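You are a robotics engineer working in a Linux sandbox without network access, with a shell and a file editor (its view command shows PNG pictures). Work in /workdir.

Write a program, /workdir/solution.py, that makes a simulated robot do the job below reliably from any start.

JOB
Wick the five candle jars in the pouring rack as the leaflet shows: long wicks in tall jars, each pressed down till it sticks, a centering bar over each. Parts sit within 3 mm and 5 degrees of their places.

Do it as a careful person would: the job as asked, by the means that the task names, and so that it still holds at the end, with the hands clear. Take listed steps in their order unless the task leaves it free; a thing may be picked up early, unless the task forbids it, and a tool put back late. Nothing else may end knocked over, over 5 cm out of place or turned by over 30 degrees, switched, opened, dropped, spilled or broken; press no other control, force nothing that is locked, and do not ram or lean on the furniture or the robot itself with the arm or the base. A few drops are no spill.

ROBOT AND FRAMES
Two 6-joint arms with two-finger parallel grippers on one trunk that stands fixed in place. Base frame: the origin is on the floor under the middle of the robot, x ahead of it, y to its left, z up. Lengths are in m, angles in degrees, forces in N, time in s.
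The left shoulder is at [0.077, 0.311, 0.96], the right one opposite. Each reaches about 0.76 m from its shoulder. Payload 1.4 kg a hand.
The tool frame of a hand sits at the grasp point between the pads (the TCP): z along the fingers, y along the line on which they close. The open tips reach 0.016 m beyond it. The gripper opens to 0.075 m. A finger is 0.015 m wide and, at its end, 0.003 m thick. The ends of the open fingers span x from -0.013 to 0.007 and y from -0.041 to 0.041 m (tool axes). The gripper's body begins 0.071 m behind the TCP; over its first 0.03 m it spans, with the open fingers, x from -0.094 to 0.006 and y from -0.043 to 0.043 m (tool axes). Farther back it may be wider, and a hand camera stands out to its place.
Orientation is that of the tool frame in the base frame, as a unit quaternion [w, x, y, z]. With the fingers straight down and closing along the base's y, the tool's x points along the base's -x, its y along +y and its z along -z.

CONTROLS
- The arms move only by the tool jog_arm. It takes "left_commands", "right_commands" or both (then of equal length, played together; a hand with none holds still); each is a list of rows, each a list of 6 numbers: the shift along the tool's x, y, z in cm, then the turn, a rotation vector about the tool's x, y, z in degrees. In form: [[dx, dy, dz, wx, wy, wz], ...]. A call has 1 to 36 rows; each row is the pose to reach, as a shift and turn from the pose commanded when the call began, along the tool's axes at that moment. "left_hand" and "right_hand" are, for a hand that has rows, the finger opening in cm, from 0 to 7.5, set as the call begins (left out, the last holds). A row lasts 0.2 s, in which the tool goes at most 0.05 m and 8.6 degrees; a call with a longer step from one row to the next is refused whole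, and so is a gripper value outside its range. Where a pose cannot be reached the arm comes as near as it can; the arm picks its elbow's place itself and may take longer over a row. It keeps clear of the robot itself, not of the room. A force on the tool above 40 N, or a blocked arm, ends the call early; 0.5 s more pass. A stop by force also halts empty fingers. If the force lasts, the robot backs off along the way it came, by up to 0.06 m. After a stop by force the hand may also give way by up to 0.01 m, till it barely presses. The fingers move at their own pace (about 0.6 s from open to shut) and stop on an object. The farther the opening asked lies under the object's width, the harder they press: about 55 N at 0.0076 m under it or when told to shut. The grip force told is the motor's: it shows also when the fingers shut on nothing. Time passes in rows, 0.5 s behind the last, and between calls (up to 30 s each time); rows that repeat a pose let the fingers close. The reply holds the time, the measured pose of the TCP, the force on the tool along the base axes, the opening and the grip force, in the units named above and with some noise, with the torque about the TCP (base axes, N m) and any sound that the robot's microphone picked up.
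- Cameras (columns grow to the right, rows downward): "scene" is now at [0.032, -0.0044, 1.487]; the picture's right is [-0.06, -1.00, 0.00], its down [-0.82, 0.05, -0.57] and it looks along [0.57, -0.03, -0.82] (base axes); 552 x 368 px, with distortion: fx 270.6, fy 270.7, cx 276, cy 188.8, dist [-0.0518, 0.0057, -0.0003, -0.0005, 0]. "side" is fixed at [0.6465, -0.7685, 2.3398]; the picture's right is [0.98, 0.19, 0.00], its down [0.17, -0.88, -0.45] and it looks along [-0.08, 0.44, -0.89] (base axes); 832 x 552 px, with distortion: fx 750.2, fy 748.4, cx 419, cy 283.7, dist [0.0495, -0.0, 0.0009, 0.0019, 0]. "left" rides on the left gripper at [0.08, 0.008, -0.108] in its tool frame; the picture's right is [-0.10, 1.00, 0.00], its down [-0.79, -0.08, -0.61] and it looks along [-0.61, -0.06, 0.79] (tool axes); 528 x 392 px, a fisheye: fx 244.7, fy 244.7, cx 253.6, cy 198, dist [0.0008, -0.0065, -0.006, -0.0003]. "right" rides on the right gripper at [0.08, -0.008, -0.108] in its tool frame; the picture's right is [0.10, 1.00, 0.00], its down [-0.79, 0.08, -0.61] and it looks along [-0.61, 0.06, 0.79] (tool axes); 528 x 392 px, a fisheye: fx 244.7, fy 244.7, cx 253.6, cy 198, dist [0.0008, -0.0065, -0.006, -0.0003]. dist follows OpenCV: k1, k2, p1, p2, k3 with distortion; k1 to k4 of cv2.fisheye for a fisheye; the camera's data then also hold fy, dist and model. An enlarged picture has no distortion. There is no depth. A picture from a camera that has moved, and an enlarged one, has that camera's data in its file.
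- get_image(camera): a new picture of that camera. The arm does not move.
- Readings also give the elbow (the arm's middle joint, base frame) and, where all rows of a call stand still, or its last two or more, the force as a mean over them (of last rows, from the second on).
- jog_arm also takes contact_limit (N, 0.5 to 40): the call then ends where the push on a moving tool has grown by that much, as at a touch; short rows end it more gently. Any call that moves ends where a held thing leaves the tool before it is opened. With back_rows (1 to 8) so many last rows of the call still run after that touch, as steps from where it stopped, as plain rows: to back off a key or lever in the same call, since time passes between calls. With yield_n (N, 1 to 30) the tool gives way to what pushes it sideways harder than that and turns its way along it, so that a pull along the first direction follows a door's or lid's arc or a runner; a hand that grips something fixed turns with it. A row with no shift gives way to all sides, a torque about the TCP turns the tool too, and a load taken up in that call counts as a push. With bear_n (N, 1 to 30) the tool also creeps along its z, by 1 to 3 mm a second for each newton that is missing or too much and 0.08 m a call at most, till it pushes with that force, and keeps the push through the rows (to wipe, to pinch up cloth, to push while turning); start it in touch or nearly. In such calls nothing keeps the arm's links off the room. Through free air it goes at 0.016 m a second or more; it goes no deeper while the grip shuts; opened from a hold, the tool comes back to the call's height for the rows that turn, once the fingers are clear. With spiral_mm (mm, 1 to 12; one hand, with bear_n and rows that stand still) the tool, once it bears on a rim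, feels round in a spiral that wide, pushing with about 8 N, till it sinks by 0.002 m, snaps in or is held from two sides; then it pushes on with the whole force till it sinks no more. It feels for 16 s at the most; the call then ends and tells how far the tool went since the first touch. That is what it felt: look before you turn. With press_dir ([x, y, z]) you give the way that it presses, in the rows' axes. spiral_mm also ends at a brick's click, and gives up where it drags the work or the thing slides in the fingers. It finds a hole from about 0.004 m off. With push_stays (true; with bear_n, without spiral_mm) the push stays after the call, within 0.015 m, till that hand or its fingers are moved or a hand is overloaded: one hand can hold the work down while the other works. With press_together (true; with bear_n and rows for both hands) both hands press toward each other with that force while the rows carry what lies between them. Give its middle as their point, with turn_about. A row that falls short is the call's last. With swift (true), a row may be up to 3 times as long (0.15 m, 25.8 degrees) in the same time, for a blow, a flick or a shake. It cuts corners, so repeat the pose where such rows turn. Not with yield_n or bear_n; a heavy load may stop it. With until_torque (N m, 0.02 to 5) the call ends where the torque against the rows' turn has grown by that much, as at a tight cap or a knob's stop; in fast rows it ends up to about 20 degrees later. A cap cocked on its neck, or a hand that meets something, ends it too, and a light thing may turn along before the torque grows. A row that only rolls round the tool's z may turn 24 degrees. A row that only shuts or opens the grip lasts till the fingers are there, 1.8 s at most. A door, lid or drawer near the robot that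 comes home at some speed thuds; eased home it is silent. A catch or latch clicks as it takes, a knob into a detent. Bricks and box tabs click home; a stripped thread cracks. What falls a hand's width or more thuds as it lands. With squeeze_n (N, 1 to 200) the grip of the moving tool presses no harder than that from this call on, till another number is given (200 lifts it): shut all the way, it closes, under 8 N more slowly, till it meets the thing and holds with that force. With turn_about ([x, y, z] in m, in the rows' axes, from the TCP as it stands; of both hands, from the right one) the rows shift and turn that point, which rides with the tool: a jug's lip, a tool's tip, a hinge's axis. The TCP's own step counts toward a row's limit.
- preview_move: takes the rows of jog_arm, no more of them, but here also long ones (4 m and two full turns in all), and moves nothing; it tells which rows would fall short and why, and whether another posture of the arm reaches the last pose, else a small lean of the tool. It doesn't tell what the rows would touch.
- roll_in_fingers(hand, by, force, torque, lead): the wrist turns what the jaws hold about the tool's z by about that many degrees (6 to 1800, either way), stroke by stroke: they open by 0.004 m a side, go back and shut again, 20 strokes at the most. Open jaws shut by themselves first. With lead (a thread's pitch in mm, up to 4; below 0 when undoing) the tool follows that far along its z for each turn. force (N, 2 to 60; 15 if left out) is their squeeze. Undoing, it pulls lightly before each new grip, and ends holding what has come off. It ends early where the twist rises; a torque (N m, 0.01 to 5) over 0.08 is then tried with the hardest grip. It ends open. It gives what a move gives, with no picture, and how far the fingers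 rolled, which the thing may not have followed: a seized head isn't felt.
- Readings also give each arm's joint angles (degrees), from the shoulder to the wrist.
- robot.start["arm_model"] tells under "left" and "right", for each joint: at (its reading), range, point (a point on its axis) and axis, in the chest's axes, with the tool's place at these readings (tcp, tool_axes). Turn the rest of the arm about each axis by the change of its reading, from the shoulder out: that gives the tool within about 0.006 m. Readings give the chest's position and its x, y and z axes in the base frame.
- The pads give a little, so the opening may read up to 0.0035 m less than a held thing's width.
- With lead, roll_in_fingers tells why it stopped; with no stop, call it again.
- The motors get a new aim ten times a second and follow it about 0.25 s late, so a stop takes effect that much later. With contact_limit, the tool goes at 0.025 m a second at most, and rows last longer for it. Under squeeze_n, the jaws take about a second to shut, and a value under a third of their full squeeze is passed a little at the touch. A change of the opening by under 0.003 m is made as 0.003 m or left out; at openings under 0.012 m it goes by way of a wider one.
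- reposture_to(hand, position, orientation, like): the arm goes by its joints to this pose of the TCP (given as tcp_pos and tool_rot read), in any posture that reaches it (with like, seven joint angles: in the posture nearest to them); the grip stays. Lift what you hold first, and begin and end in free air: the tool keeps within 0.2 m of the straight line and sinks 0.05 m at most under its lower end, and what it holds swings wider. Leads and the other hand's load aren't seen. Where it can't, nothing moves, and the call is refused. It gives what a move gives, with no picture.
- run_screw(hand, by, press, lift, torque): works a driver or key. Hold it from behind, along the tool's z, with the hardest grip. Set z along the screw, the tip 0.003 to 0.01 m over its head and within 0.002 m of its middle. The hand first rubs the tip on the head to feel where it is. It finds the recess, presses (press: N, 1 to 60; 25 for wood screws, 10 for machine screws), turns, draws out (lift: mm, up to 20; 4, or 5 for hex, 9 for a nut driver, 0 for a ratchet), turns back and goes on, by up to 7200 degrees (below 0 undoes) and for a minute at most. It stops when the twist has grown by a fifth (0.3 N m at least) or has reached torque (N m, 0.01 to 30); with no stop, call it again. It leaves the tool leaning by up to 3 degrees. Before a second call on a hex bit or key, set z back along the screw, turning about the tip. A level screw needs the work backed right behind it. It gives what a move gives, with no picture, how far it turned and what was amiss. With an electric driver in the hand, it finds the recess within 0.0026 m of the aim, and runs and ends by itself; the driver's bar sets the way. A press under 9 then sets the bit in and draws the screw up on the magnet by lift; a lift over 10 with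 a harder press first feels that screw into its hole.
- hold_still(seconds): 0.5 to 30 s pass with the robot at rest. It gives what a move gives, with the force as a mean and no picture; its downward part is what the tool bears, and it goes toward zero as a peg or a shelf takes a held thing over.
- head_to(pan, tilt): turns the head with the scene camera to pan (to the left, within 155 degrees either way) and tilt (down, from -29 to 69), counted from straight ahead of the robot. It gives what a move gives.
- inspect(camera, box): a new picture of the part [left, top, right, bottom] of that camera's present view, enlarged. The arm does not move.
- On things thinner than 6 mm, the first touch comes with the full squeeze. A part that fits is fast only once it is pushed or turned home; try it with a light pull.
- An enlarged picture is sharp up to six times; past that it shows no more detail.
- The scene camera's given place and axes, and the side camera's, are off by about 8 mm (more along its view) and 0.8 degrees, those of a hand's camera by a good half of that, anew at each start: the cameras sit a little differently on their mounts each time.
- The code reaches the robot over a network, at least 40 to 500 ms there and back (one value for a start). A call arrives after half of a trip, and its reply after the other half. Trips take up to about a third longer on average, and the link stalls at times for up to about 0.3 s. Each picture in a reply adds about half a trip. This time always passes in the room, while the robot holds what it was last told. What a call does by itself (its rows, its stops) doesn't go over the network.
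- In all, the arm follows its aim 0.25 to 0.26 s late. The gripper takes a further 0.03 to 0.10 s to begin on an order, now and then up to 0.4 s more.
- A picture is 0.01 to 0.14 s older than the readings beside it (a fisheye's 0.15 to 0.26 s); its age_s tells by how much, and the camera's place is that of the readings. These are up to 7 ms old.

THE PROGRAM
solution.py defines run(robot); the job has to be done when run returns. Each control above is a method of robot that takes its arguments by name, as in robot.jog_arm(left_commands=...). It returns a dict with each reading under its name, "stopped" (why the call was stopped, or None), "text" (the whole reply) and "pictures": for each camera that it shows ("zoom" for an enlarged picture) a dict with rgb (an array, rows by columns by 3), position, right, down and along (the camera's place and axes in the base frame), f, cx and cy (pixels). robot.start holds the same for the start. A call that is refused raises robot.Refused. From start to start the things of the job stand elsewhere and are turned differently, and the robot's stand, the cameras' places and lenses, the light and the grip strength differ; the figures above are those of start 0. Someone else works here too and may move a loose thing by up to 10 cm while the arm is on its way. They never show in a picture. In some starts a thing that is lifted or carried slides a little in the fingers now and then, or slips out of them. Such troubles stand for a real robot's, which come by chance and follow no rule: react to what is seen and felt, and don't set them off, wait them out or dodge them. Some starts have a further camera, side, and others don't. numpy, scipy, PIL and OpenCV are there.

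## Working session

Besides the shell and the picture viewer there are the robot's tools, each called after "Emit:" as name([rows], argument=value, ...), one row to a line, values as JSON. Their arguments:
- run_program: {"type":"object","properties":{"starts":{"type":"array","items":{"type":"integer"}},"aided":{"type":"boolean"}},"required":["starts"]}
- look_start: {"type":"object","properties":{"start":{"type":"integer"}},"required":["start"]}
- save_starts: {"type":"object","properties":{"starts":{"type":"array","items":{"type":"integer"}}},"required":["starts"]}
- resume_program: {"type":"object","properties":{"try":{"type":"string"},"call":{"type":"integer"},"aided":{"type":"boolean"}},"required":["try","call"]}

Start 0 reads:
clock: 0.0
left_tcp_pos: [0.2617, 0.4656, 0.9673]
left_tool_rot: [0.0, -0.001, 1.0, 0.008]
left_contact_force: [0.1, 0.3, 0.6]
left_wrist_torque: [0.04, 0.01, -0.02]
left_width: 0.075
left_finger_force: 0.0
left_joint angles: [-33.7, 4.9, 0.0, 102.3, 72.3, 90.8, -33.6]
left_elbow: [0.0961, 0.3241, 1.223]
right_tcp_pos: [0.308, -0.1296, 0.9689]
right_tool_rot: [0.003, -0.002, 1.0, 0.0]
right_contact_force: [0.2, 0.6, 0.6]
right_wrist_torque: [0.0, 0.04, 0.02]
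right_width: 0.075
right_finger_force: 0.0
right_joint angles: [30.4, 14.3, 0.0, 90.9, 74.6, 90.2, 30.2]
right_elbow: [0.1329, -0.2572, 1.216]
chest position: [0.0, -0.0001, 0.96]
chest axes: [[1.0, -0.0004, 0.0], [0.0004, 1.0, 0.0], [0.0, 0.0, 1.0]]
head pan, tilt: [-3.3, 55.0]
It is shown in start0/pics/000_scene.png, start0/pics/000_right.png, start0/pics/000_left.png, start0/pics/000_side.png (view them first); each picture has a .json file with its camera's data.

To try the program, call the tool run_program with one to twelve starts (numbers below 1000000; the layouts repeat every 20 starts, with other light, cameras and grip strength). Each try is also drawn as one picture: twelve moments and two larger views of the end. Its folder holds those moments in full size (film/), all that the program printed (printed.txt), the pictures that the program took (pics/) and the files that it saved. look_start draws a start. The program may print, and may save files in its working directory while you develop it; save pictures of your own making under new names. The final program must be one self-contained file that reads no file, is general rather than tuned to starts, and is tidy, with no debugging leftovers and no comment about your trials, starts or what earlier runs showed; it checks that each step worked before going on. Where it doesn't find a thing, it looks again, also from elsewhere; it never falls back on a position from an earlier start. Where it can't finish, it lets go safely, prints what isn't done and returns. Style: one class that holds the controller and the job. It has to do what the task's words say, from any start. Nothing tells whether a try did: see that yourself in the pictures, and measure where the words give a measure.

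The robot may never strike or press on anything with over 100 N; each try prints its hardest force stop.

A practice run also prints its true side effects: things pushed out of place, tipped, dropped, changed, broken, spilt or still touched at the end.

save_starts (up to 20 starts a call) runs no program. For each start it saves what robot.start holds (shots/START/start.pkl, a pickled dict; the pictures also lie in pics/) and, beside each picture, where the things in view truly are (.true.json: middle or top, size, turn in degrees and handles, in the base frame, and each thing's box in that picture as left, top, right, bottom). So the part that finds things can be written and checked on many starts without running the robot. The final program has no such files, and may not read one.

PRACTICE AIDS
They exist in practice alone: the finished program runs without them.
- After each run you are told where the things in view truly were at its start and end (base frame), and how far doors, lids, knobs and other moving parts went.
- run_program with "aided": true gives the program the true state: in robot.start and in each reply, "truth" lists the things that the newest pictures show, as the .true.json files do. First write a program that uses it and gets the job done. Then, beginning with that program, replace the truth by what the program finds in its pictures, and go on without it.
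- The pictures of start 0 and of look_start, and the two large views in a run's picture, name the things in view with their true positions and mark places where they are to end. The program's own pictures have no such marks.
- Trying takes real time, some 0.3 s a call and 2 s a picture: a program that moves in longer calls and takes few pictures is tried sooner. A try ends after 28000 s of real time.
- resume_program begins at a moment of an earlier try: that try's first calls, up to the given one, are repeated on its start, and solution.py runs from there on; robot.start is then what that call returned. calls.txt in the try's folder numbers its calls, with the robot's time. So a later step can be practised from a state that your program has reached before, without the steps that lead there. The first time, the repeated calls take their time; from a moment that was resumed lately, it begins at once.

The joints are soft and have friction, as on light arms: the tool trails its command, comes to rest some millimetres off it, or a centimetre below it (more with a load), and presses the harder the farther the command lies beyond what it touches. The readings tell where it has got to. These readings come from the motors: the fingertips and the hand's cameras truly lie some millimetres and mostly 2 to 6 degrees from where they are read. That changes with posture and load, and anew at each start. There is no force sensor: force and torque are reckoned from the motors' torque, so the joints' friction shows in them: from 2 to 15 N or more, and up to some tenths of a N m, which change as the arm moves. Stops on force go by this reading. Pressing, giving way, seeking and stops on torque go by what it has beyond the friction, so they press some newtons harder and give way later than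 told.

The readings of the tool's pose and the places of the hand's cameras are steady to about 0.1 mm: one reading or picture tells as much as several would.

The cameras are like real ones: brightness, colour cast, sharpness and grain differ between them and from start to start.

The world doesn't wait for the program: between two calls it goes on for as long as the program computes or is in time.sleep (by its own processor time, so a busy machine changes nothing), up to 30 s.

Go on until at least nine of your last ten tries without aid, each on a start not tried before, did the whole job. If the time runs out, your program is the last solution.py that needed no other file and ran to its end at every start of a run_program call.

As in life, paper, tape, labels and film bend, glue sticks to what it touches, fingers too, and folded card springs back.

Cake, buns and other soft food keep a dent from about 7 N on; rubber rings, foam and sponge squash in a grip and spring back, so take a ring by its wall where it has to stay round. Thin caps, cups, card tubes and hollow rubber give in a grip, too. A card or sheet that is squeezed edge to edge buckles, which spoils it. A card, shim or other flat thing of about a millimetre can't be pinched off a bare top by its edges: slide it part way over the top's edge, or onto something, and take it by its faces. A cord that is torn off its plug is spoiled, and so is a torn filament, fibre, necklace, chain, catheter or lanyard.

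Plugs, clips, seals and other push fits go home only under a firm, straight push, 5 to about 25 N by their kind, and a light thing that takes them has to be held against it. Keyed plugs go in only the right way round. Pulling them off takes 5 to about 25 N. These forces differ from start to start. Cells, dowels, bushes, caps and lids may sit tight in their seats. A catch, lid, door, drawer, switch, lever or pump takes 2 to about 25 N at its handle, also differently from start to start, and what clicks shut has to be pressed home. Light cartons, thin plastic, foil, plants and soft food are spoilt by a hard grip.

```bash
cd /workdir; ls -laR . | head -50; nproc; free -g; python3 -V; cat start0/pics/*.json | head -150
```

```text
.:
total 16
drwxr-xr-x  4 agent agent 4096 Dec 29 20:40 .
drwxr-xr-x 22 root  root  4096 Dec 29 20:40 ..
drwxr-xr-x  2 agent agent 4096 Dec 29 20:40 pics
drwxr-xr-x  3 agent agent 4096 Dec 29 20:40 start0

./pics:
total 8
drwxr-xr-x 2 agent agent 4096 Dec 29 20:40 .
drwxr-xr-x 4 agent agent 4096 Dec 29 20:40 ..

./start0:
total 12
drwxr-xr-x 3 agent agent 4096 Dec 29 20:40 .
drwxr-xr-x 4 agent agent 4096 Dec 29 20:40 ..
drwxr-xr-x 2 agent agent 4096 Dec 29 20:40 pics

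./start0/pics:
total 1492
drwxr-xr-x 2 agent agent   4096 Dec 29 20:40 .
drwxr-xr-x 3 agent agent   4096 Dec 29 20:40 ..
-rw-r--r-- 1 agent agent    274 Jan  1  1970 000_left.json
-rw-r--r-- 1 agent agent 277787 Jan  1  1970 000_left.png
-rw-r--r-- 1 agent agent    274 Jan  1  1970 000_right.json
-rw-r--r-- 1 agent agent 281504 Jan  1  1970 000_right.png
-rw-r--r-- 1 agent agent    277 Jan  1  1970 000_scene.json
-rw-r--r-- 1 agent agent 312767 Jan  1  1970 000_scene.png
-rw-r--r-- 1 agent agent    273 Jan  1  1970 000_side.json
-rw-r--r-- 1 agent agent 626502 Jan  1  1970 000_side.png
2
               total        used        free      shared  buff/cache   available
Mem:               3           0           3           0           0           3
Swap:              0           0           0
Python 3.13.15
{"position": [0.1805, 0.4723, 1.0765], "right": [0.0952, 0.9954, 0.014], "down": [0.7884, -0.0839, 0.6093], "along": [0.6077, -0.047, -0.7928], "f": 244.7, "cx": 253.6, "cy": 198.0, "fy": 244.7, "dist": [0.0008, -0.0065, -0.006, -0.0003], "model": "fisheye", "age_s": 0.226}{"position": [0.2282, -0.1378, 1.0774], "right": [-0.101, 0.9949, -0.002], "down": [0.7845, 0.0808, 0.615], "along": [0.6119, 0.0604, -0.7886], "f": 244.7, "cx": 253.6, "cy": 198.0, "fy": 244.7, "dist": [0.0008, -0.0065, -0.006, -0.0003], "model": "fisheye", "age_s": 0.215}{"position": [0.032, -0.0044, 1.487], "right": [-0.0577, -0.9983, 0.0], "down": [-0.818, 0.0473, -0.5733], "along": [0.5724, -0.0331, -0.8193], "f": 270.6, "cx": 276.0, "cy": 188.8, "fy": 270.7, "dist": [-0.0518, 0.0057, -0.0003, -0.0005, 0], "model": "radial", "age_s": 0.106}{"position": [0.6465, -0.7685, 2.3398], "right": [0.9819, 0.1893, 0.0], "down": [0.1693, -0.8782, -0.4474], "along": [-0.0847, 0.4393, -0.8944], "f": 750.2, "cx":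 419.0, "cy": 283.7, "fy": 748.4, "dist": [0.0495, -0.0, 0.0009, 0.0019, 0], "model": "radial", "age_s": 0.098}
```

View /workdir/start0/pics/000_scene.png

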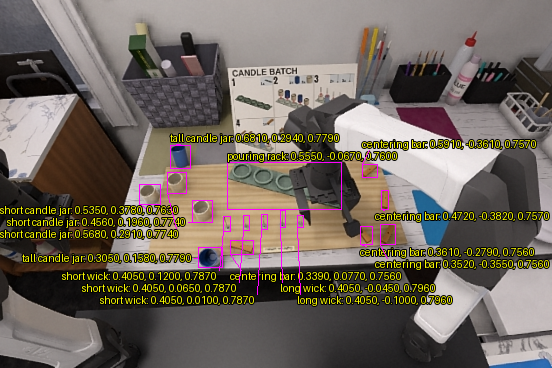

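View /workdir/start0/pics/000_right.png

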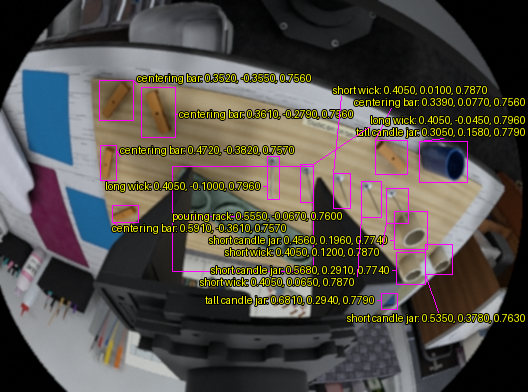

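View /workdir/start0/pics/000_left.png

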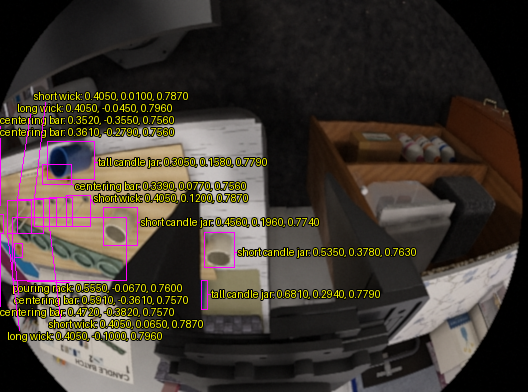

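View /workdir/start0/pics/000_side.png

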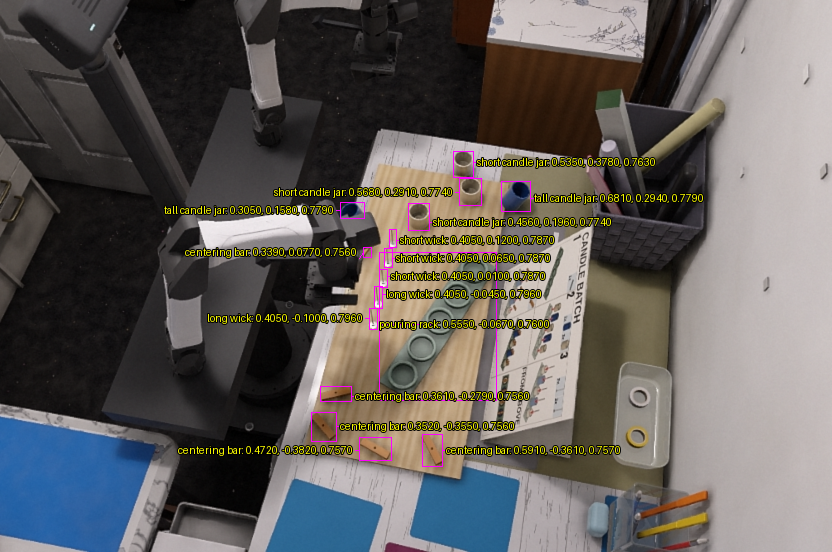

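Emit:
save_starts(starts=[0,1,2,3,4,5,6,7,8,9,10,11,12,13,14,15,16,17,18,19])

```text
shots/0: start.pkl, pics/000_scene.true.json, pics/000_right.true.json, pics/000_left.true.json, pics/000_side.true.json
shots/1: start.pkl, pics/000_scene.true.json, pics/000_right.true.json, pics/000_left.true.json, pics/000_side.true.json
shots/2: start.pkl, pics/000_scene.true.json, pics/000_right.true.json, pics/000_left.true.json, pics/000_side.true.json
shots/3: start.pkl, pics/000_scene.true.json, pics/000_right.true.json, pics/000_left.true.json, pics/000_side.true.json
shots/4: start.pkl, pics/000_scene.true.json, pics/000_right.true.json, pics/000_left.true.json, pics/000_side.true.json
shots/5: start.pkl, pics/000_scene.true.json, pics/000_right.true.json, pics/000_left.true.json, pics/000_side.true.json
shots/6: start.pkl, pics/000_scene.true.json, pics/000_right.true.json, pics/000_left.true.json, pics/000_side.true.json
shots/7: start.pkl, pics/000_scene.true.json, pics/000_right.true.json, pics/000_left.true.json, pics/000_side.true.json
shots/8: start.pkl, pics/000_scene.true.json, pics/000_right.true.json, pics/000_left.true.json, pics/000_side.true.json
shots/9: start.pkl, pics/000_scene.true.json, pics/000_right.true.json, pics/000_left.true.json
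shots/10: start.pkl, pics/000_scene.true.json, pics/000_right.true.json, pics/000_left.true.json, pics/000_side.true.json
shots/11: start.pkl, pics/000_scene.true.json, pics/000_right.true.json, pics/000_left.true.json, pics/000_side.true.json
shots/12: start.pkl, pics/000_scene.true.json, pics/000_right.true.json, pics/000_left.true.json, pics/000_side.true.json
shots/13: start.pkl, pics/000_scene.true.json, pics/000_right.true.json, pics/000_left.true.json, pics/000_side.true.json
shots/14: start.pkl, pics/000_scene.true.json, pics/000_right.true.json, pics/000_left.true.json, pics/000_side.true.json
shots/15: start.pkl, pics/000_scene.true.json, pics/000_right.true.json, pics/000_left.true.json, pics/000_side.true.json
shots/16: start.pkl, pics/000_scene.true.json, pics/000_right.true.json, pics/000_left.true.json, pics/000_side.true.json
shots/17: start.pkl, pics/000_scene.true.json, pics/000_right.true.json, pics/000_left.true.json, pics/000_side.true.json
shots/18: start.pkl, pics/000_scene.true.json, pics/000_right.true.json, pics/000_left.true.json, pics/000_side.true.json
shots/19: start.pkl, pics/000_scene.true.json, pics/000_right.true.json, pics/000_left.true.json, pics/000_side.true.json
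```

```bash
cd /workdir; ls shots/0 shots/0/pics; cat shots/0/pics/000_scene.true.json; python3 -c "
import pickle,pprint
d=pickle.load(open('shots/0/start.pkl','rb'))
for k,v in d.items():
    if k=='pictures':
        for c,p in v.items(): print(c,{a:(b if a!='rgb' else b.shape) for a,b in p.items()})
    else: print(k, ':', v)
"; pip list 2>/dev/null
```

```text
shots/0:
pics
start.pkl

shots/0/pics:
000_left.json
000_left.png
000_left.true.json
000_right.json
000_right.png
000_right.true.json
000_scene.json
000_scene.png
000_scene.true.json
000_side.json
000_side.png
000_side.true.json
{"time_s": 0.0, "things": [{"name": "pouring rack", "centre": [0.555, -0.067, 0.76], "size": [0.39, 0.078, 0.02], "yaw": -112.0, "tilt": 0, "foot_top_z": [0.75, 0.771], "box": [227, 162, 341, 209]}, {"name": "short candle jar", "centre": [0.535, 0.378, 0.763], "size": [0.05, 0.05, 0.048], "yaw": -145.0, "tilt": 0, "foot_top_z": [0.739, 0.787], "box": [139, 184, 160, 204]}, {"name": "centering bar", "centre": [0.591, -0.361, 0.757], "size": [0.066, 0.016, 0.013], "yaw": 127.0, "tilt": 0, "foot_top_z": [0.75, 0.764], "box": [362, 164, 377, 177]}, {"name": "tall candle jar", "centre": [0.681, 0.294, 0.779], "size": [0.05, 0.05, 0.066], "yaw": -68.0, "tilt": 17, "foot_top_z": [0.738, 0.82], "box": [170, 145, 190, 168]}, {"name": "centering bar", "centre": [0.361, -0.279, 0.756], "size": [0.066, 0.016, 0.013], "yaw": 24.0, "tilt": 0, "foot_top_z": [0.75, 0.763], "box": [360, 226, 372, 244]}, {"name": "short candle jar", "centre": [0.456, 0.196, 0.774], "size": [0.05, 0.05, 0.048], "yaw": -131.0, "tilt": 0, "foot_top_z": [0.75, 0.798], "box": [192, 200, 212, 222]}, {"name": "centering bar", "centre": [0.472, -0.382, 0.757], "size": [0.066, 0.016, 0.013], "yaw": 162.0, "tilt": 0, "foot_top_z":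 [0.75, 0.763], "box": [381, 190, 388, 209]}, {"name": "tall candle jar", "centre": [0.305, 0.158, 0.779], "size": [0.05, 0.05, 0.066], "yaw": 50.0, "tilt": 23, "foot_top_z": [0.735, 0.823], "box": [198, 247, 222, 267]}, {"name": "centering bar", "centre": [0.352, -0.355, 0.756], "size": [0.066, 0.016, 0.013], "yaw": 142.0, "tilt": 0, "foot_top_z": [0.749, 0.763], "box": [380, 224, 395, 244]}, {"name": "short candle jar", "centre": [0.568, 0.291, 0.774], "size": [0.05, 0.05, 0.048], "yaw": -165.0, "tilt": 0, "foot_top_z": [0.75, 0.799], "box": [167, 172, 186, 193]}, {"name": "centering bar", "centre": [0.339, 0.077, 0.756], "size": [0.066, 0.016, 0.013], "yaw": -110.0, "tilt": 0, "foot_top_z": [0.749, 0.763], "box": [230, 240, 253, 254]}, {"name": "short wick", "centre": [0.405, 0.12, 0.787], "size": [0.018, 0.018, 0.074], "yaw": -90.0, "tilt": 0, "foot_top_z": [0.75, 0.824], "box": [223, 216, 230, 231]}, {"name": "long wick", "centre": [0.405, -0.045, 0.796], "size": [0.018, 0.018, 0.092], "yaw": -90.0, "tilt": 0, "foot_top_z": [0.75, 0.842], "box": [280, 210, 285, 227]}, {"name": "short wick", "centre": [0.405, 0.065, 0.787], "size": [0.018, 0.018, 0.074], "yaw": -90.0, "tilt": 0, "foot_top_z": [0.75, 0.824], "box": [243, 215, 249, 230]}, {"name": "long wick", "centre": [0.405, -0.1, 0.796], "size": [0.018, 0.018, 0.092], "yaw": -90.0, "tilt": 0, "foot_top_z": [0.75, 0.842], "box": [297, 215, 303, 227]}, {"name": "short wick", "centre": [0.405, 0.01, 0.787], "size": [0.018, 0.018, 0.074], "yaw": -90.0, "tilt": 0, "foot_top_z": [0.75, 0.824], "box": [261, 214, 267, 229]}]}stopped : None
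text : clock: 0.0
left_tcp_pos: [0.2617, 0.4656, 0.9673]
left_tool_rot: [0.0, -0.001, 1.0, 0.008]
left_contact_force: [0.1, 0.3, 0.6]
left_wrist_torque: [0.04, 0.01, -0.02]
left_width: 0.075
left_finger_force: 0.0
left_joint angles: [-33.7, 4.9, 0.0, 102.3, 72.3, 90.8, -33.6]
left_elbow: [0.0961, 0.3241, 1.223]
right_tcp_pos: [0.308, -0.1296, 0.9689]
right_tool_rot: [0.003, -0.002, 1.0, 0.0]
right_contact_force: [0.2, 0.6, 0.6]
right_wrist_torque: [0.0, 0.04, 0.02]
right_width: 0.075
right_finger_force: 0.0
right_joint angles: [30.4, 14.3, 0.0, 90.9, 74.6, 90.2, 30.2]
right_elbow: [0.1329, -0.2572, 1.216]
chest position: [0.0, -0.0001, 0.96]
chest axes: [[1.0, -0.0004, 0.0], [0.0004, 1.0, 0.0], [0.0, 0.0, 1.0]]
head pan, tilt: [-3.3, 55.0]
clock : 0.0
left_tcp_pos : [0.2617, 0.4656, 0.9673]
left_tool_rot : [0.0, -0.001, 1.0, 0.008]
left_contact_force : [0.1, 0.3, 0.6]
left_wrist_torque : [0.04, 0.01, -0.02]
left_width : 0.075
left_finger_force : 0.0
left_joint angles : [-33.7, 4.9, 0.0, 102.3, 72.3, 90.8, -33.6]
left_elbow : [0.0961, 0.3241, 1.223]
right_tcp_pos : [0.308, -0.1296, 0.9689]
right_tool_rot : [0.003, -0.002, 1.0, 0.0]
right_contact_force : [0.2, 0.6, 0.6]
right_wrist_torque : [0.0, 0.04, 0.02]
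right_width : 0.075
right_finger_force : 0.0
right_joint angles : [30.4, 14.3, 0.0, 90.9, 74.6, 90.2, 30.2]
right_elbow : [0.1329, -0.2572, 1.216]
chest position : [0.0, -0.0001, 0.96]
chest axes : [[1.0, -0.0004, 0.0], [0.0004, 1.0, 0.0], [0.0, 0.0, 1.0]]
head pan, tilt : [-3.3, 55.0]
scene {'position': array([ 0.032 , -0.0044,  1.487 ]), 'right': array([-0.0577, -0.9983,  0.    ]), 'down': array([-0.818 ,  0.0473, -0.5733]), 'along': array([ 0.5724, -0.0331, -0.8193]), 'f': 270.6, 'cx': 276.0, 'cy': 188.8, 'fy': 270.7, 'dist': array([-0.0518,  0.0057, -0.0003, -0.0005,  0.    ]), 'model': 'radial', 'age_s': 0.106, 'rgb': (368, 552, 3)}
right {'position': array([ 0.2282, -0.1378,  1.0774]), 'right': array([-0.101 ,  0.9949, -0.002 ]), 'down': array([0.7845, 0.0808, 0.615 ]), 'along': array([ 0.6119,  0.0604, -0.7886]), 'f': 244.7, 'cx': 253.6, 'cy': 198.0, 'fy': 244.7, 'dist': array([ 0.0008, -0.0065, -0.006 , -0.0003]), 'model': 'fisheye', 'age_s': 0.215, 'rgb': (392, 528, 3)}
left {'position': array([0.1805, 0.4723, 1.0765]), 'right': array([0.0952, 0.9954, 0.014 ]), 'down': array([ 0.7884, -0.0839,  0.6093]), 'along': array([ 0.6077, -0.047 , -0.7928]), 'f': 244.7, 'cx': 253.6, 'cy': 198.0, 'fy': 244.7, 'dist': array([ 0.0008, -0.0065, -0.006 , -0.0003]), 'model': 'fisheye', 'age_s': 0.226, 'rgb': (392, 528, 3)}
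side {'position': array([ 0.6465, -0.7685,  2.3398]), 'right': array([0.9819, 0.1893, 0.    ]), 'down': array([ 0.1693, -0.8782, -0.4474]), 'along': array([-0.0847,  0.4393, -0.8944]), 'f': 750.2, 'cx': 419.0, 'cy': 283.7, 'fy': 748.4, 'dist': array([ 0.0495, -0.    ,  0.0009,  0.0019,  0.    ]), 'model': 'radial', 'age_s': 0.098, 'rgb': (552, 832, 3)}
arm_model : {'left': {'at': [-33.66, 4.9, 0.0, 102.35, 72.32, 90.75, -33.56], 'range': [[-148.0, 173.0], [-88.0, 118.0], [0.0, 0.0], [2.0, 175.0], [-88.0, 88.0], [2.0, 178.0], [-118.0, 118.0]], 'point': [[0.06, 0.3, -0.0409], [0.0767, 0.3111, 0.0], [0.0767, 0.3111, 0.0], [0.0954, 0.3236, 0.263], [0.305, 0.4631, 0.2477], [0.3383, 0.4853, 0.174], [0.3054, 0.464, 0.1384]], 'axis': [[0.0, 0.0, -1.0], [-0.5542, 0.8324, 0.0], [0.0, 0.0, 0.0], [-0.5542, 0.8324, 0.0], [-0.5542, 0.8324, 0.0], [0.8323, 0.5542, 0.0077], [0.0009, -0.0152, 0.9999]], 'slides': [False, False, False, False, False, False, False], 'tcp': [0.2613, 0.4659, 0.0075], 'tool_axes': [[-1.0, -0.0019, 0.0008], [-0.0018, 0.9999, 0.0152], [-0.0009, 0.0152, -0.9999]]}, 'right': {'at': [30.38, 14.31, 0.0, 90.88, 74.6, 90.16, 30.2], 'range': [[-148.0, 173.0], [-88.0, 118.0], [0.0, 0.0], [2.0, 175.0], [-88.0, 88.0], [2.0, 178.0], [-118.0, 118.0]], 'point': [[0.06, -0.3, -0.0409], [0.0772, -0.2899, 0.0], [0.0772, -0.2899, 0.0], [0.1336, -0.2569, 0.2558], [0.3511, -0.1293, 0.2495], [0.3854, -0.1092, 0.1757], [0.3515, -0.1292, 0.1402]], 'axis': [[0.0, 0.0, 1.0], [-0.5057, 0.8627, 0.0], [0.0, 0.0, 0.0], [-0.5057, 0.8627, 0.0], [-0.5057, 0.8627, 0.0], [-0.8627, -0.5057, -0.0037], [0.0046, -0.0006, -1.0]], 'slides': [False, False, False, False, False, False, False], 'tcp': [0.3081, -0.1294, 0.009], 'tool_axes': [[-1.0, -0.0032, -0.0046], [-0.0032, 1.0, -0.0006], [0.0046, -0.0006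, -1.0]]}}
```

```bash
cd /workdir; python3 -c "
import cv2, scipy, numpy, PIL; print(cv2.__version__, scipy.__version__, numpy.__version__)
try:
  import matplotlib; print('mpl')
except Exception as e: print(e)
"
mkdir -p v; python3 -c "
import pickle,cv2,numpy as np
for g in range(5):
    ims=[]
    for s in range(g*4,g*4+4):
        d=pickle.load(open(f'shots/{s}/start.pkl','rb'))
        im=cv2.resize(d['pictures']['scene']['rgb'][:,:,::-1],None,fx=1.7,fy=1.7,interpolation=cv2.INTER_CUBIC)
        cv2.putText(im,str(s),(10,30),0,1,(0,255,255),2)
        ims.append(im)
    print([i.shape for i in ims])
    cv2.imwrite(f'v/sc{g}.png',np.vstack([np.hstack(ims[:2]),np.hstack(ims[2:])]))
"
```

```text
4.12.0 1.16.1 2.3.5
No module named 'matplotlib'
[(626, 938, 3), (626, 938, 3), (626, 938, 3), (626, 938, 3)]
[(626, 938, 3), (626, 938, 3), (626, 938, 3), (626, 938, 3)]
[(626, 938, 3), (626, 938, 3), (626, 938, 3), (626, 938, 3)]
[(626, 938, 3), (626, 938, 3), (626, 938, 3), (626, 938, 3)]
[(626, 938, 3), (626, 938, 3), (626, 938, 3), (626, 938, 3)]
```

View /workdir/v/sc0.png

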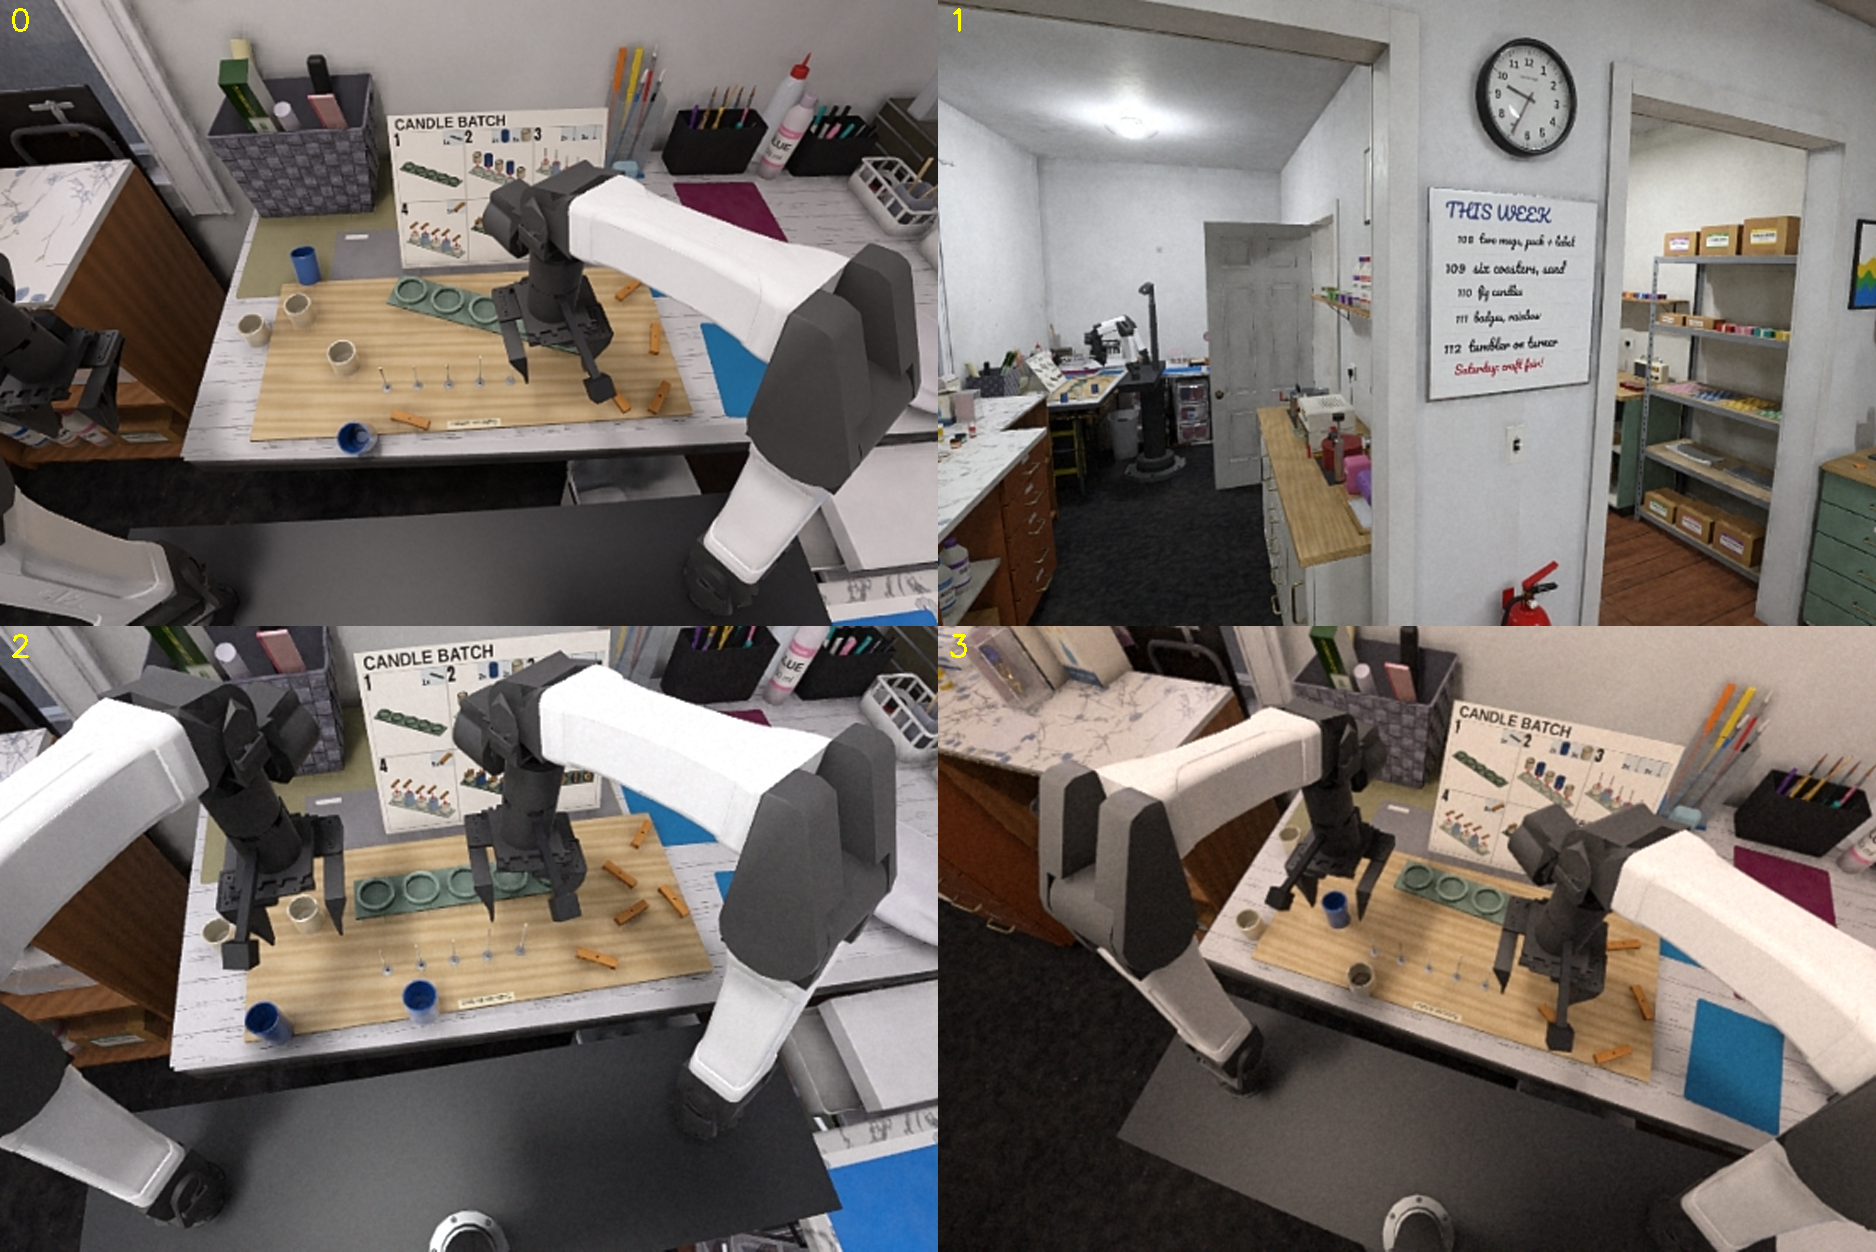

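```bash
cd /workdir; python3 -c "
import pickle,json,numpy as np
np.set_printoptions(precision=3,suppress=True,linewidth=200)
for s in range(20):
    d=pickle.load(open(f'shots/{s}/start.pkl','rb'))
    print(s,'head',d.get('head pan, tilt'),'chest',d['chest position'],d['chest axes'][0],'L',d['left_tcp_pos'],'R',d['right_tcp_pos'])
    for c,p in d['pictures'].items():
        print('    ',c,p['position'],p['along'],p['f'],p['cx'],p['cy'],p['rgb'].shape,p['model'],p['dist'])
"
```

```text
0 head [-3.3, 55.0] chest [0.0, -0.0001, 0.96] [1.0, -0.0004, 0.0] L [0.2617, 0.4656, 0.9673] R [0.308, -0.1296, 0.9689]
     scene [ 0.032 -0.004  1.487] [ 0.572 -0.033 -0.819] 270.6 276.0 188.8 (368, 552, 3) radial [-0.052  0.006 -0.    -0.001  0.   ]
     right [ 0.228 -0.138  1.077] [ 0.612  0.06  -0.789] 244.7 253.6 198.0 (392, 528, 3) fisheye [ 0.001 -0.006 -0.006 -0.   ]
     left [0.18  0.472 1.077] [ 0.608 -0.047 -0.793] 244.7 253.6 198.0 (392, 528, 3) fisheye [ 0.001 -0.006 -0.006 -0.   ]
     side [ 0.646 -0.768  2.34 ] [-0.085  0.439 -0.894] 750.2 419.0 283.7 (552, 832, 3) radial [ 0.05  -0.     0.001  0.002  0.   ]
1 head None chest [0.0001, -0.0001, 0.96] [1.0, 0.0, 0.0] L [0.2957, 0.1494, 0.9674] R [0.348, -0.1881, 0.968]
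     scene [-0.549  4.243  1.729] [-0.378 -0.917 -0.126] 277.1 276.0 188.8 (368, 552, 3) radial [-0.052  0.006 -0.    -0.001  0.   ]
     right [ 0.267 -0.196  1.076] [ 0.613  0.059 -0.788] 244.7 253.6 198.0 (392, 528, 3) fisheye [ 0.001 -0.006 -0.006 -0.   ]
     left [0.218 0.158 1.078] [ 0.596 -0.057 -0.801] 244.7 253.6 198.0 (392, 528, 3) fisheye [ 0.001 -0.006 -0.006 -0.   ]
     side [-1.873  5.594  1.907] [ 0.387 -0.908 -0.162] 750.2 419.0 283.7 (552, 832, 3) radial [ 0.05  -0.     0.001  0.002  0.   ]
2 head [-9.0, 63.6] chest [-0.0002, -0.0001, 0.9598] [1.0, -0.0004, 0.0] L [0.3062, 0.1313, 1.0007] R [0.3115, -0.1189, 0.968]
     scene [ 0.02  -0.011  1.476] [ 0.439 -0.07  -0.896] 281.8 276.0 188.8 (368, 552, 3) radial [-0.052  0.006 -0.    -0.001  0.   ]
     right [ 0.232 -0.128  1.076] [ 0.612  0.065 -0.788] 244.7 253.6 198.0 (392, 528, 3) fisheye [ 0.001 -0.006 -0.006 -0.   ]
     left [0.226 0.139 1.11 ] [ 0.608 -0.066 -0.791] 244.7 253.6 198.0 (392, 528, 3) fisheye [ 0.001 -0.006 -0.006 -0.   ]
     side [-0.698  4.576  1.944] [-0.315 -0.933 -0.174] 464.4 419.0 283.7 (552, 832, 3) radial [ 0.05  -0.     0.001  0.002  0.   ]
3 head [18.4, 61.9] chest [-0.0, 0.0, 0.9601] [1.0, 0.0, 0.0] L [0.311, 0.2418, 0.9689] R [0.2661, -0.0631, 0.9688]
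     scene [0.02  0.022 1.478] [ 0.447  0.149 -0.882] 247.8 276.0 188.8 (368, 552, 3) radial [-0.052  0.006 -0.    -0.001  0.   ]
     right [ 0.186 -0.071  1.077] [ 0.613  0.059 -0.788] 244.7 253.6 198.0 (392, 528, 3) fisheye [ 0.001 -0.006 -0.006 -0.   ]
     left [0.231 0.249 1.078] [ 0.609 -0.066 -0.79 ] 244.7 253.6 198.0 (392, 528, 3) fisheye [ 0.001 -0.006 -0.006 -0.   ]
     side [0.141 3.887 2.234] [ 0.053 -0.939 -0.339] 750.2 419.0 283.7 (552, 832, 3) radial [ 0.05  -0.     0.001  0.002  0.   ]
4 head None chest [-0.0001, 0.0, 0.9601] [1.0, -0.0004, 0.0] L [0.3367, 0.3427, 0.9678] R [0.2703, -0.0324, 0.9682]
     scene [-1.399  4.462  2.007] [-0.218 -0.955 -0.2  ] 271.7 276.0 188.8 (368, 552, 3) radial [-0.052  0.006 -0.    -0.001  0.   ]
     right [ 0.191 -0.041  1.077] [ 0.606  0.064 -0.793] 244.7 253.6 198.0 (392, 528, 3) fisheye [ 0.001 -0.006 -0.006 -0.   ]
     left [0.256 0.352 1.076] [ 0.608 -0.066 -0.791] 244.7 253.6 198.0 (392, 528, 3) fisheye [ 0.001 -0.006 -0.006 -0.   ]
     side [-0.223  4.224  1.827] [-0.443 -0.881 -0.169] 411.7 419.0 283.7 (552, 832, 3) radial [ 0.05  -0.     0.001  0.002  0.   ]
5 head [9.8, 56.0] chest [-0.0002, -0.0, 0.96] [1.0, -0.0004, 0.0] L [0.3306, 0.2144, 0.9684] R [0.2961, -0.4035, 0.9641]
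     scene [0.03  0.013 1.486] [ 0.551  0.095 -0.829] 287.1 276.0 188.8 (368, 552, 3) radial [-0.052  0.006 -0.    -0.001  0.   ]
     right [ 0.217 -0.41   1.073] [ 0.607  0.05  -0.793] 244.7 253.6 198.0 (392, 528, 3) fisheye [ 0.001 -0.006 -0.006 -0.   ]
     left [0.25  0.223 1.077] [ 0.611 -0.068 -0.788] 244.7 253.6 198.0 (392, 528, 3) fisheye [ 0.001 -0.006 -0.006 -0.   ]
     side [-0.776  4.649  2.066] [-0.3   -0.93  -0.211] 461.7 419.0 283.7 (552, 832, 3) radial [ 0.05  -0.     0.001  0.002  0.   ]
6 head [10.4, 60.0] chest [-0.0001, 0.0001, 0.9601] [1.0, -0.0004, 0.0] L [0.2951, 0.1558, 0.9697] R [0.2613, -0.0811, 1.0178]
     scene [0.025 0.013 1.48 ] [ 0.491  0.09  -0.866] 272.4 276.0 188.8 (368, 552, 3) radial [-0.052  0.006 -0.    -0.001  0.   ]
     right [ 0.181 -0.089  1.126] [ 0.613  0.062 -0.787] 244.7 253.6 198.0 (392, 528, 3) fisheye [ 0.001 -0.006 -0.006 -0.   ]
     left [0.216 0.166 1.079] [ 0.61  -0.064 -0.79 ] 244.7 253.6 198.0 (392, 528, 3) fisheye [ 0.001 -0.006 -0.006 -0.   ]
     side [-0.786  4.387  1.796] [-0.332 -0.932 -0.143] 410.1 419.0 283.7 (552, 832, 3) radial [ 0.05  -0.     0.001  0.002  0.   ]
7 head [-0.4, 59.8] chest [0.0001, -0.0001, 0.9599] [1.0, -0.0004, 0.0] L [0.3224, 0.0895, 0.9695] R [0.2828, -0.176, 1.019]
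     scene [ 0.026 -0.001  1.481] [ 0.503 -0.004 -0.865] 260.2 276.0 188.8 (368, 552, 3) radial [-0.052  0.006 -0.    -0.001  0.   ]
     right [ 0.204 -0.183  1.128] [ 0.6    0.05  -0.798] 244.7 253.6 198.0 (392, 528, 3) fisheye [ 0.001 -0.006 -0.006 -0.   ]
     left [0.244 0.098 1.077] [ 0.614 -0.063 -0.786] 244.7 253.6 198.0 (392, 528, 3) fisheye [ 0.001 -0.006 -0.006 -0.   ]
     side [ 0.774 -0.756  2.179] [-0.416  0.624 -0.662] 277.7 419.0 283.7 (552, 832, 3) radial [ 0.05  -0.     0.001  0.002  0.   ]
8 head None chest [-0.0, -0.0001, 0.9601] [1.0, -0.0004, 0.0] L [0.3217, 0.2295, 0.9895] R [0.3224, -0.0892, 0.9685]
     scene [-1.286  4.449  1.863] [-0.224 -0.962 -0.155] 278.7 276.0 188.8 (368, 552, 3) radial [-0.052  0.006 -0.    -0.001  0.   ]
     right [ 0.242 -0.097  1.076] [ 0.615  0.06  -0.787] 244.7 253.6 198.0 (392, 528, 3) fisheye [ 0.001 -0.006 -0.006 -0.   ]
     left [0.241 0.238 1.098] [ 0.611 -0.059 -0.79 ] 244.7 253.6 198.0 (392, 528, 3) fisheye [ 0.001 -0.006 -0.006 -0.   ]
     side [-1.258  5.166  2.097] [-0.14  -0.972 -0.189] 585.5 419.0 283.7 (552, 832, 3) radial [ 0.05  -0.     0.001  0.002  0.   ]
9 head [6.5, 63.6] chest [0.0001, 0.0, 0.9599] [1.0, -0.0004, 0.0] L [0.3514, 0.2651, 0.9682] R [0.2672, -0.0572, 0.9679]
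     scene [0.021 0.008 1.476] [ 0.442  0.05  -0.896] 291.2 276.0 188.8 (368, 552, 3) radial [-0.052  0.006 -0.    -0.001  0.   ]
     right [ 0.187 -0.066  1.076] [ 0.611  0.061 -0.789] 244.7 253.6 198.0 (392, 528, 3) fisheye [ 0.001 -0.006 -0.006 -0.   ]
     left [0.272 0.273 1.077] [ 0.611 -0.054 -0.79 ] 244.7 253.6 198.0 (392, 528, 3) fisheye [ 0.001 -0.006 -0.006 -0.   ]
10 head None chest [0.0002, 0.0001, 0.96] [1.0, -0.0004, 0.0] L [0.3356, 0.2094, 0.9682] R [0.3117, -0.1197, 0.9677]
     scene [-1.473  4.349  2.061] [-0.22  -0.951 -0.217] 276.7 276.0 188.8 (368, 552, 3) radial [-0.052  0.006 -0.    -0.001  0.   ]
     right [ 0.231 -0.128  1.076] [ 0.611  0.068 -0.789] 244.7 253.6 198.0 (392, 528, 3) fisheye [ 0.001 -0.006 -0.006 -0.   ]
     left [0.257 0.216 1.077] [ 0.609 -0.052 -0.792] 244.7 253.6 198.0 (392, 528, 3) fisheye [ 0.001 -0.006 -0.006 -0.   ]
     side [-0.314  4.087  2.061] [-0.443 -0.865 -0.238] 412.6 419.0 283.7 (552, 832, 3) radial [ 0.05  -0.     0.001  0.002  0.   ]
11 head [6.4, 67.0] chest [-0.0001, 0.0001, 0.9598] [1.0, 0.0, 0.0] L [0.2904, 0.1629, 0.9964] R [0.2664, -0.0559, 0.9693]
     scene [0.016 0.007 1.472] [ 0.389  0.044 -0.92 ] 235.2 276.0 188.8 (368, 552, 3) radial [-0.052  0.006 -0.    -0.001  0.   ]
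     right [ 0.187 -0.065  1.077] [ 0.607  0.064 -0.792] 244.7 253.6 198.0 (392, 528, 3) fisheye [ 0.001 -0.006 -0.006 -0.   ]
     left [0.21  0.172 1.105] [ 0.608 -0.069 -0.791] 244.7 253.6 198.0 (392, 528, 3) fisheye [ 0.001 -0.006 -0.006 -0.   ]
     side [ 0.841 -0.38   2.33 ] [-0.288  0.274 -0.918] 750.2 419.0 283.7 (552, 832, 3) radial [ 0.05  -0.     0.001  0.002  0.   ]
12 head [9.2, 57.1] chest [0.0, 0.0001, 0.9601] [1.0, 0.0, 0.0] L [0.3271, 0.2221, 0.9685] R [0.3212, -0.0884, 0.9691]
     scene [0.029 0.012 1.484] [ 0.536  0.086 -0.84 ] 233.9 276.0 188.8 (368, 552, 3) radial [-0.052  0.006 -0.    -0.001  0.   ]
     right [ 0.242 -0.097  1.077] [ 0.607  0.067 -0.792] 244.7 253.6 198.0 (392, 528, 3) fisheye [ 0.001 -0.006 -0.006 -0.   ]
     left [0.246 0.229 1.077] [ 0.611 -0.056 -0.79 ] 244.7 253.6 198.0 (392, 528, 3) fisheye [ 0.001 -0.006 -0.006 -0.   ]
     side [0.042 3.973 1.867] [-0.505 -0.841 -0.195] 415.3 419.0 283.7 (552, 832, 3) radial [ 0.05  -0.     0.001  0.002  0.   ]
13 head [8.6, 65.1] chest [0.0002, -0.0, 0.96] [1.0, 0.0, 0.0] L [0.3543, 0.2496, 0.968] R [0.2705, -0.0413, 0.9985]
     scene [0.018 0.01  1.474] [ 0.416  0.063 -0.907] 301.9 276.0 188.8 (368, 552, 3) radial [-0.052  0.006 -0.    -0.001  0.   ]
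     right [ 0.19  -0.05   1.106] [ 0.612  0.061 -0.788] 244.7 253.6 198.0 (392, 528, 3) fisheye [ 0.001 -0.006 -0.006 -0.   ]
     left [0.273 0.258 1.076] [ 0.617 -0.059 -0.784] 244.7 253.6 198.0 (392, 528, 3) fisheye [ 0.001 -0.006 -0.006 -0.   ]
     side [-0.449  4.244  1.723] [-0.417 -0.899 -0.131] 411.0 419.0 283.7 (552, 832, 3) radial [ 0.05  -0.     0.001  0.002  0.   ]
14 head [11.8, 60.5] chest [-0.0001, 0.0001, 0.96] [1.0, -0.0004, 0.0] L [0.3314, 0.2083, 0.9681] R [0.2889, -0.4224, 0.9669]
     scene [0.024 0.015 1.48 ] [ 0.482  0.101 -0.87 ] 232.4 276.0 188.8 (368, 552, 3) radial [-0.052  0.006 -0.    -0.001  0.   ]
     right [ 0.209 -0.428  1.075] [ 0.613  0.046 -0.789] 244.7 253.6 198.0 (392, 528, 3) fisheye [ 0.001 -0.006 -0.006 -0.   ]
     left [0.253 0.215 1.079] [ 0.593 -0.061 -0.803] 244.7 253.6 198.0 (392, 528, 3) fisheye [ 0.001 -0.006 -0.006 -0.   ]
     side [0.144 4.347 1.809] [-0.482 -0.862 -0.154] 466.6 419.0 283.7 (552, 832, 3) radial [ 0.05  -0.     0.001  0.002  0.   ]
15 head None chest [-0.0002, 0.0003, 0.96] [1.0, -0.0004, 0.0] L [0.3107, 0.122, 0.9673] R [0.3028, -0.1406, 0.968]
     scene [-0.407  4.105  1.995] [-0.425 -0.879 -0.215] 275.9 276.0 188.8 (368, 552, 3) radial [-0.052  0.006 -0.    -0.001  0.   ]
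     right [ 0.222 -0.148  1.076] [ 0.61   0.061 -0.79 ] 244.7 253.6 198.0 (392, 528, 3) fisheye [ 0.001 -0.006 -0.006 -0.   ]
     left [0.233 0.13  1.076] [ 0.605 -0.061 -0.794] 244.7 253.6 198.0 (392, 528, 3) fisheye [ 0.001 -0.006 -0.006 -0.   ]
     side [-1.593  4.667  2.074] [-0.151 -0.968 -0.202] 504.2 419.0 283.7 (552, 832, 3) radial [ 0.05  -0.     0.001  0.002  0.   ]
16 head [4.7, 56.1] chest [0.0001, -0.0001, 0.96] [1.0, -0.0004, 0.0] L [0.3294, 0.2183, 0.9681] R [0.3215, -0.0913, 0.9683]
     scene [0.03  0.006 1.486] [ 0.555  0.046 -0.83 ] 251.2 276.0 188.8 (368, 552, 3) radial [-0.052  0.006 -0.    -0.001  0.   ]
     right [ 0.242 -0.1    1.076] [ 0.613  0.06  -0.788] 244.7 253.6 198.0 (392, 528, 3) fisheye [ 0.001 -0.006 -0.006 -0.   ]
     left [0.248 0.227 1.077] [ 0.611 -0.061 -0.789] 244.7 253.6 198.0 (392, 528, 3) fisheye [ 0.001 -0.006 -0.006 -0.   ]
     side [-0.48   4.304  1.837] [-0.381 -0.91  -0.163] 408.1 419.0 283.7 (552, 832, 3) radial [ 0.05  -0.     0.001  0.002  0.   ]
17 head [-13.7, 63.9] chest [0.0, 0.0001, 0.9601] [1.0, -0.0004, 0.0] L [0.263, 0.0711, 0.9927] R [0.2956, -0.1547, 1.0256]
     scene [ 0.019 -0.016  1.476] [ 0.427 -0.104 -0.898] 289.6 276.0 188.8 (368, 552, 3) radial [-0.052  0.006 -0.    -0.001  0.   ]
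     right [ 0.216 -0.163  1.134] [ 0.61   0.061 -0.79 ] 244.7 253.6 198.0 (392, 528, 3) fisheye [ 0.001 -0.006 -0.006 -0.   ]
     left [0.184 0.08  1.102] [ 0.605 -0.06  -0.794] 244.7 253.6 198.0 (392, 528, 3) fisheye [ 0.001 -0.006 -0.006 -0.   ]
     side [-0.696  5.443  1.958] [-0.259 -0.955 -0.143] 626.9 419.0 283.7 (552, 832, 3) radial [ 0.05  -0.     0.001  0.002  0.   ]
18 head [2.3, 60.9] chest [0.0, -0.0002, 0.9601] [1.0, -0.0004, 0.0] L [0.3156, 0.1139, 0.9968] R [0.2979, -0.1535, 0.9953]
     scene [0.025 0.003 1.479] [ 0.486  0.019 -0.874] 246.3 276.0 188.8 (368, 552, 3) radial [-0.052  0.006 -0.    -0.001  0.   ]
     right [ 0.217 -0.162  1.103] [ 0.617  0.061 -0.785] 244.7 253.6 198.0 (392, 528, 3) fisheye [ 0.001 -0.006 -0.006 -0.   ]
     left [0.234 0.123 1.105] [ 0.618 -0.063 -0.784] 244.7 253.6 198.0 (392, 528, 3) fisheye [ 0.001 -0.006 -0.006 -0.   ]
     side [ 0.733 -0.755  2.284] [-0.153  0.449 -0.88 ] 750.2 419.0 283.7 (552, 832, 3) radial [ 0.05  -0.     0.001  0.002  0.   ]
19 head None chest [-0.0, -0.0, 0.9599] [1.0, -0.0004, 0.0] L [0.3086, 0.1307, 1.0056] R [0.295, -0.1567, 0.9972]
     scene [ 0.776 -0.831  1.806] [-0.474  0.677 -0.563] 221.4 276.0 188.8 (368, 552, 3) radial [-0.052  0.006 -0.    -0.001  0.   ]
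     right [ 0.215 -0.165  1.105] [ 0.611  0.064 -0.789] 244.7 253.6 198.0 (392, 528, 3) fisheye [ 0.001 -0.006 -0.006 -0.   ]
     left [0.227 0.137 1.114] [ 0.612 -0.058 -0.789] 244.7 253.6 198.0 (392, 528, 3) fisheye [ 0.001 -0.006 -0.006 -0.   ]
     side [-1.63   4.685  1.87 ] [-0.101 -0.985 -0.141] 513.4 419.0 283.7 (552, 832, 3) radial [ 0.05  -0.     0.001  0.002  0.   ]
```

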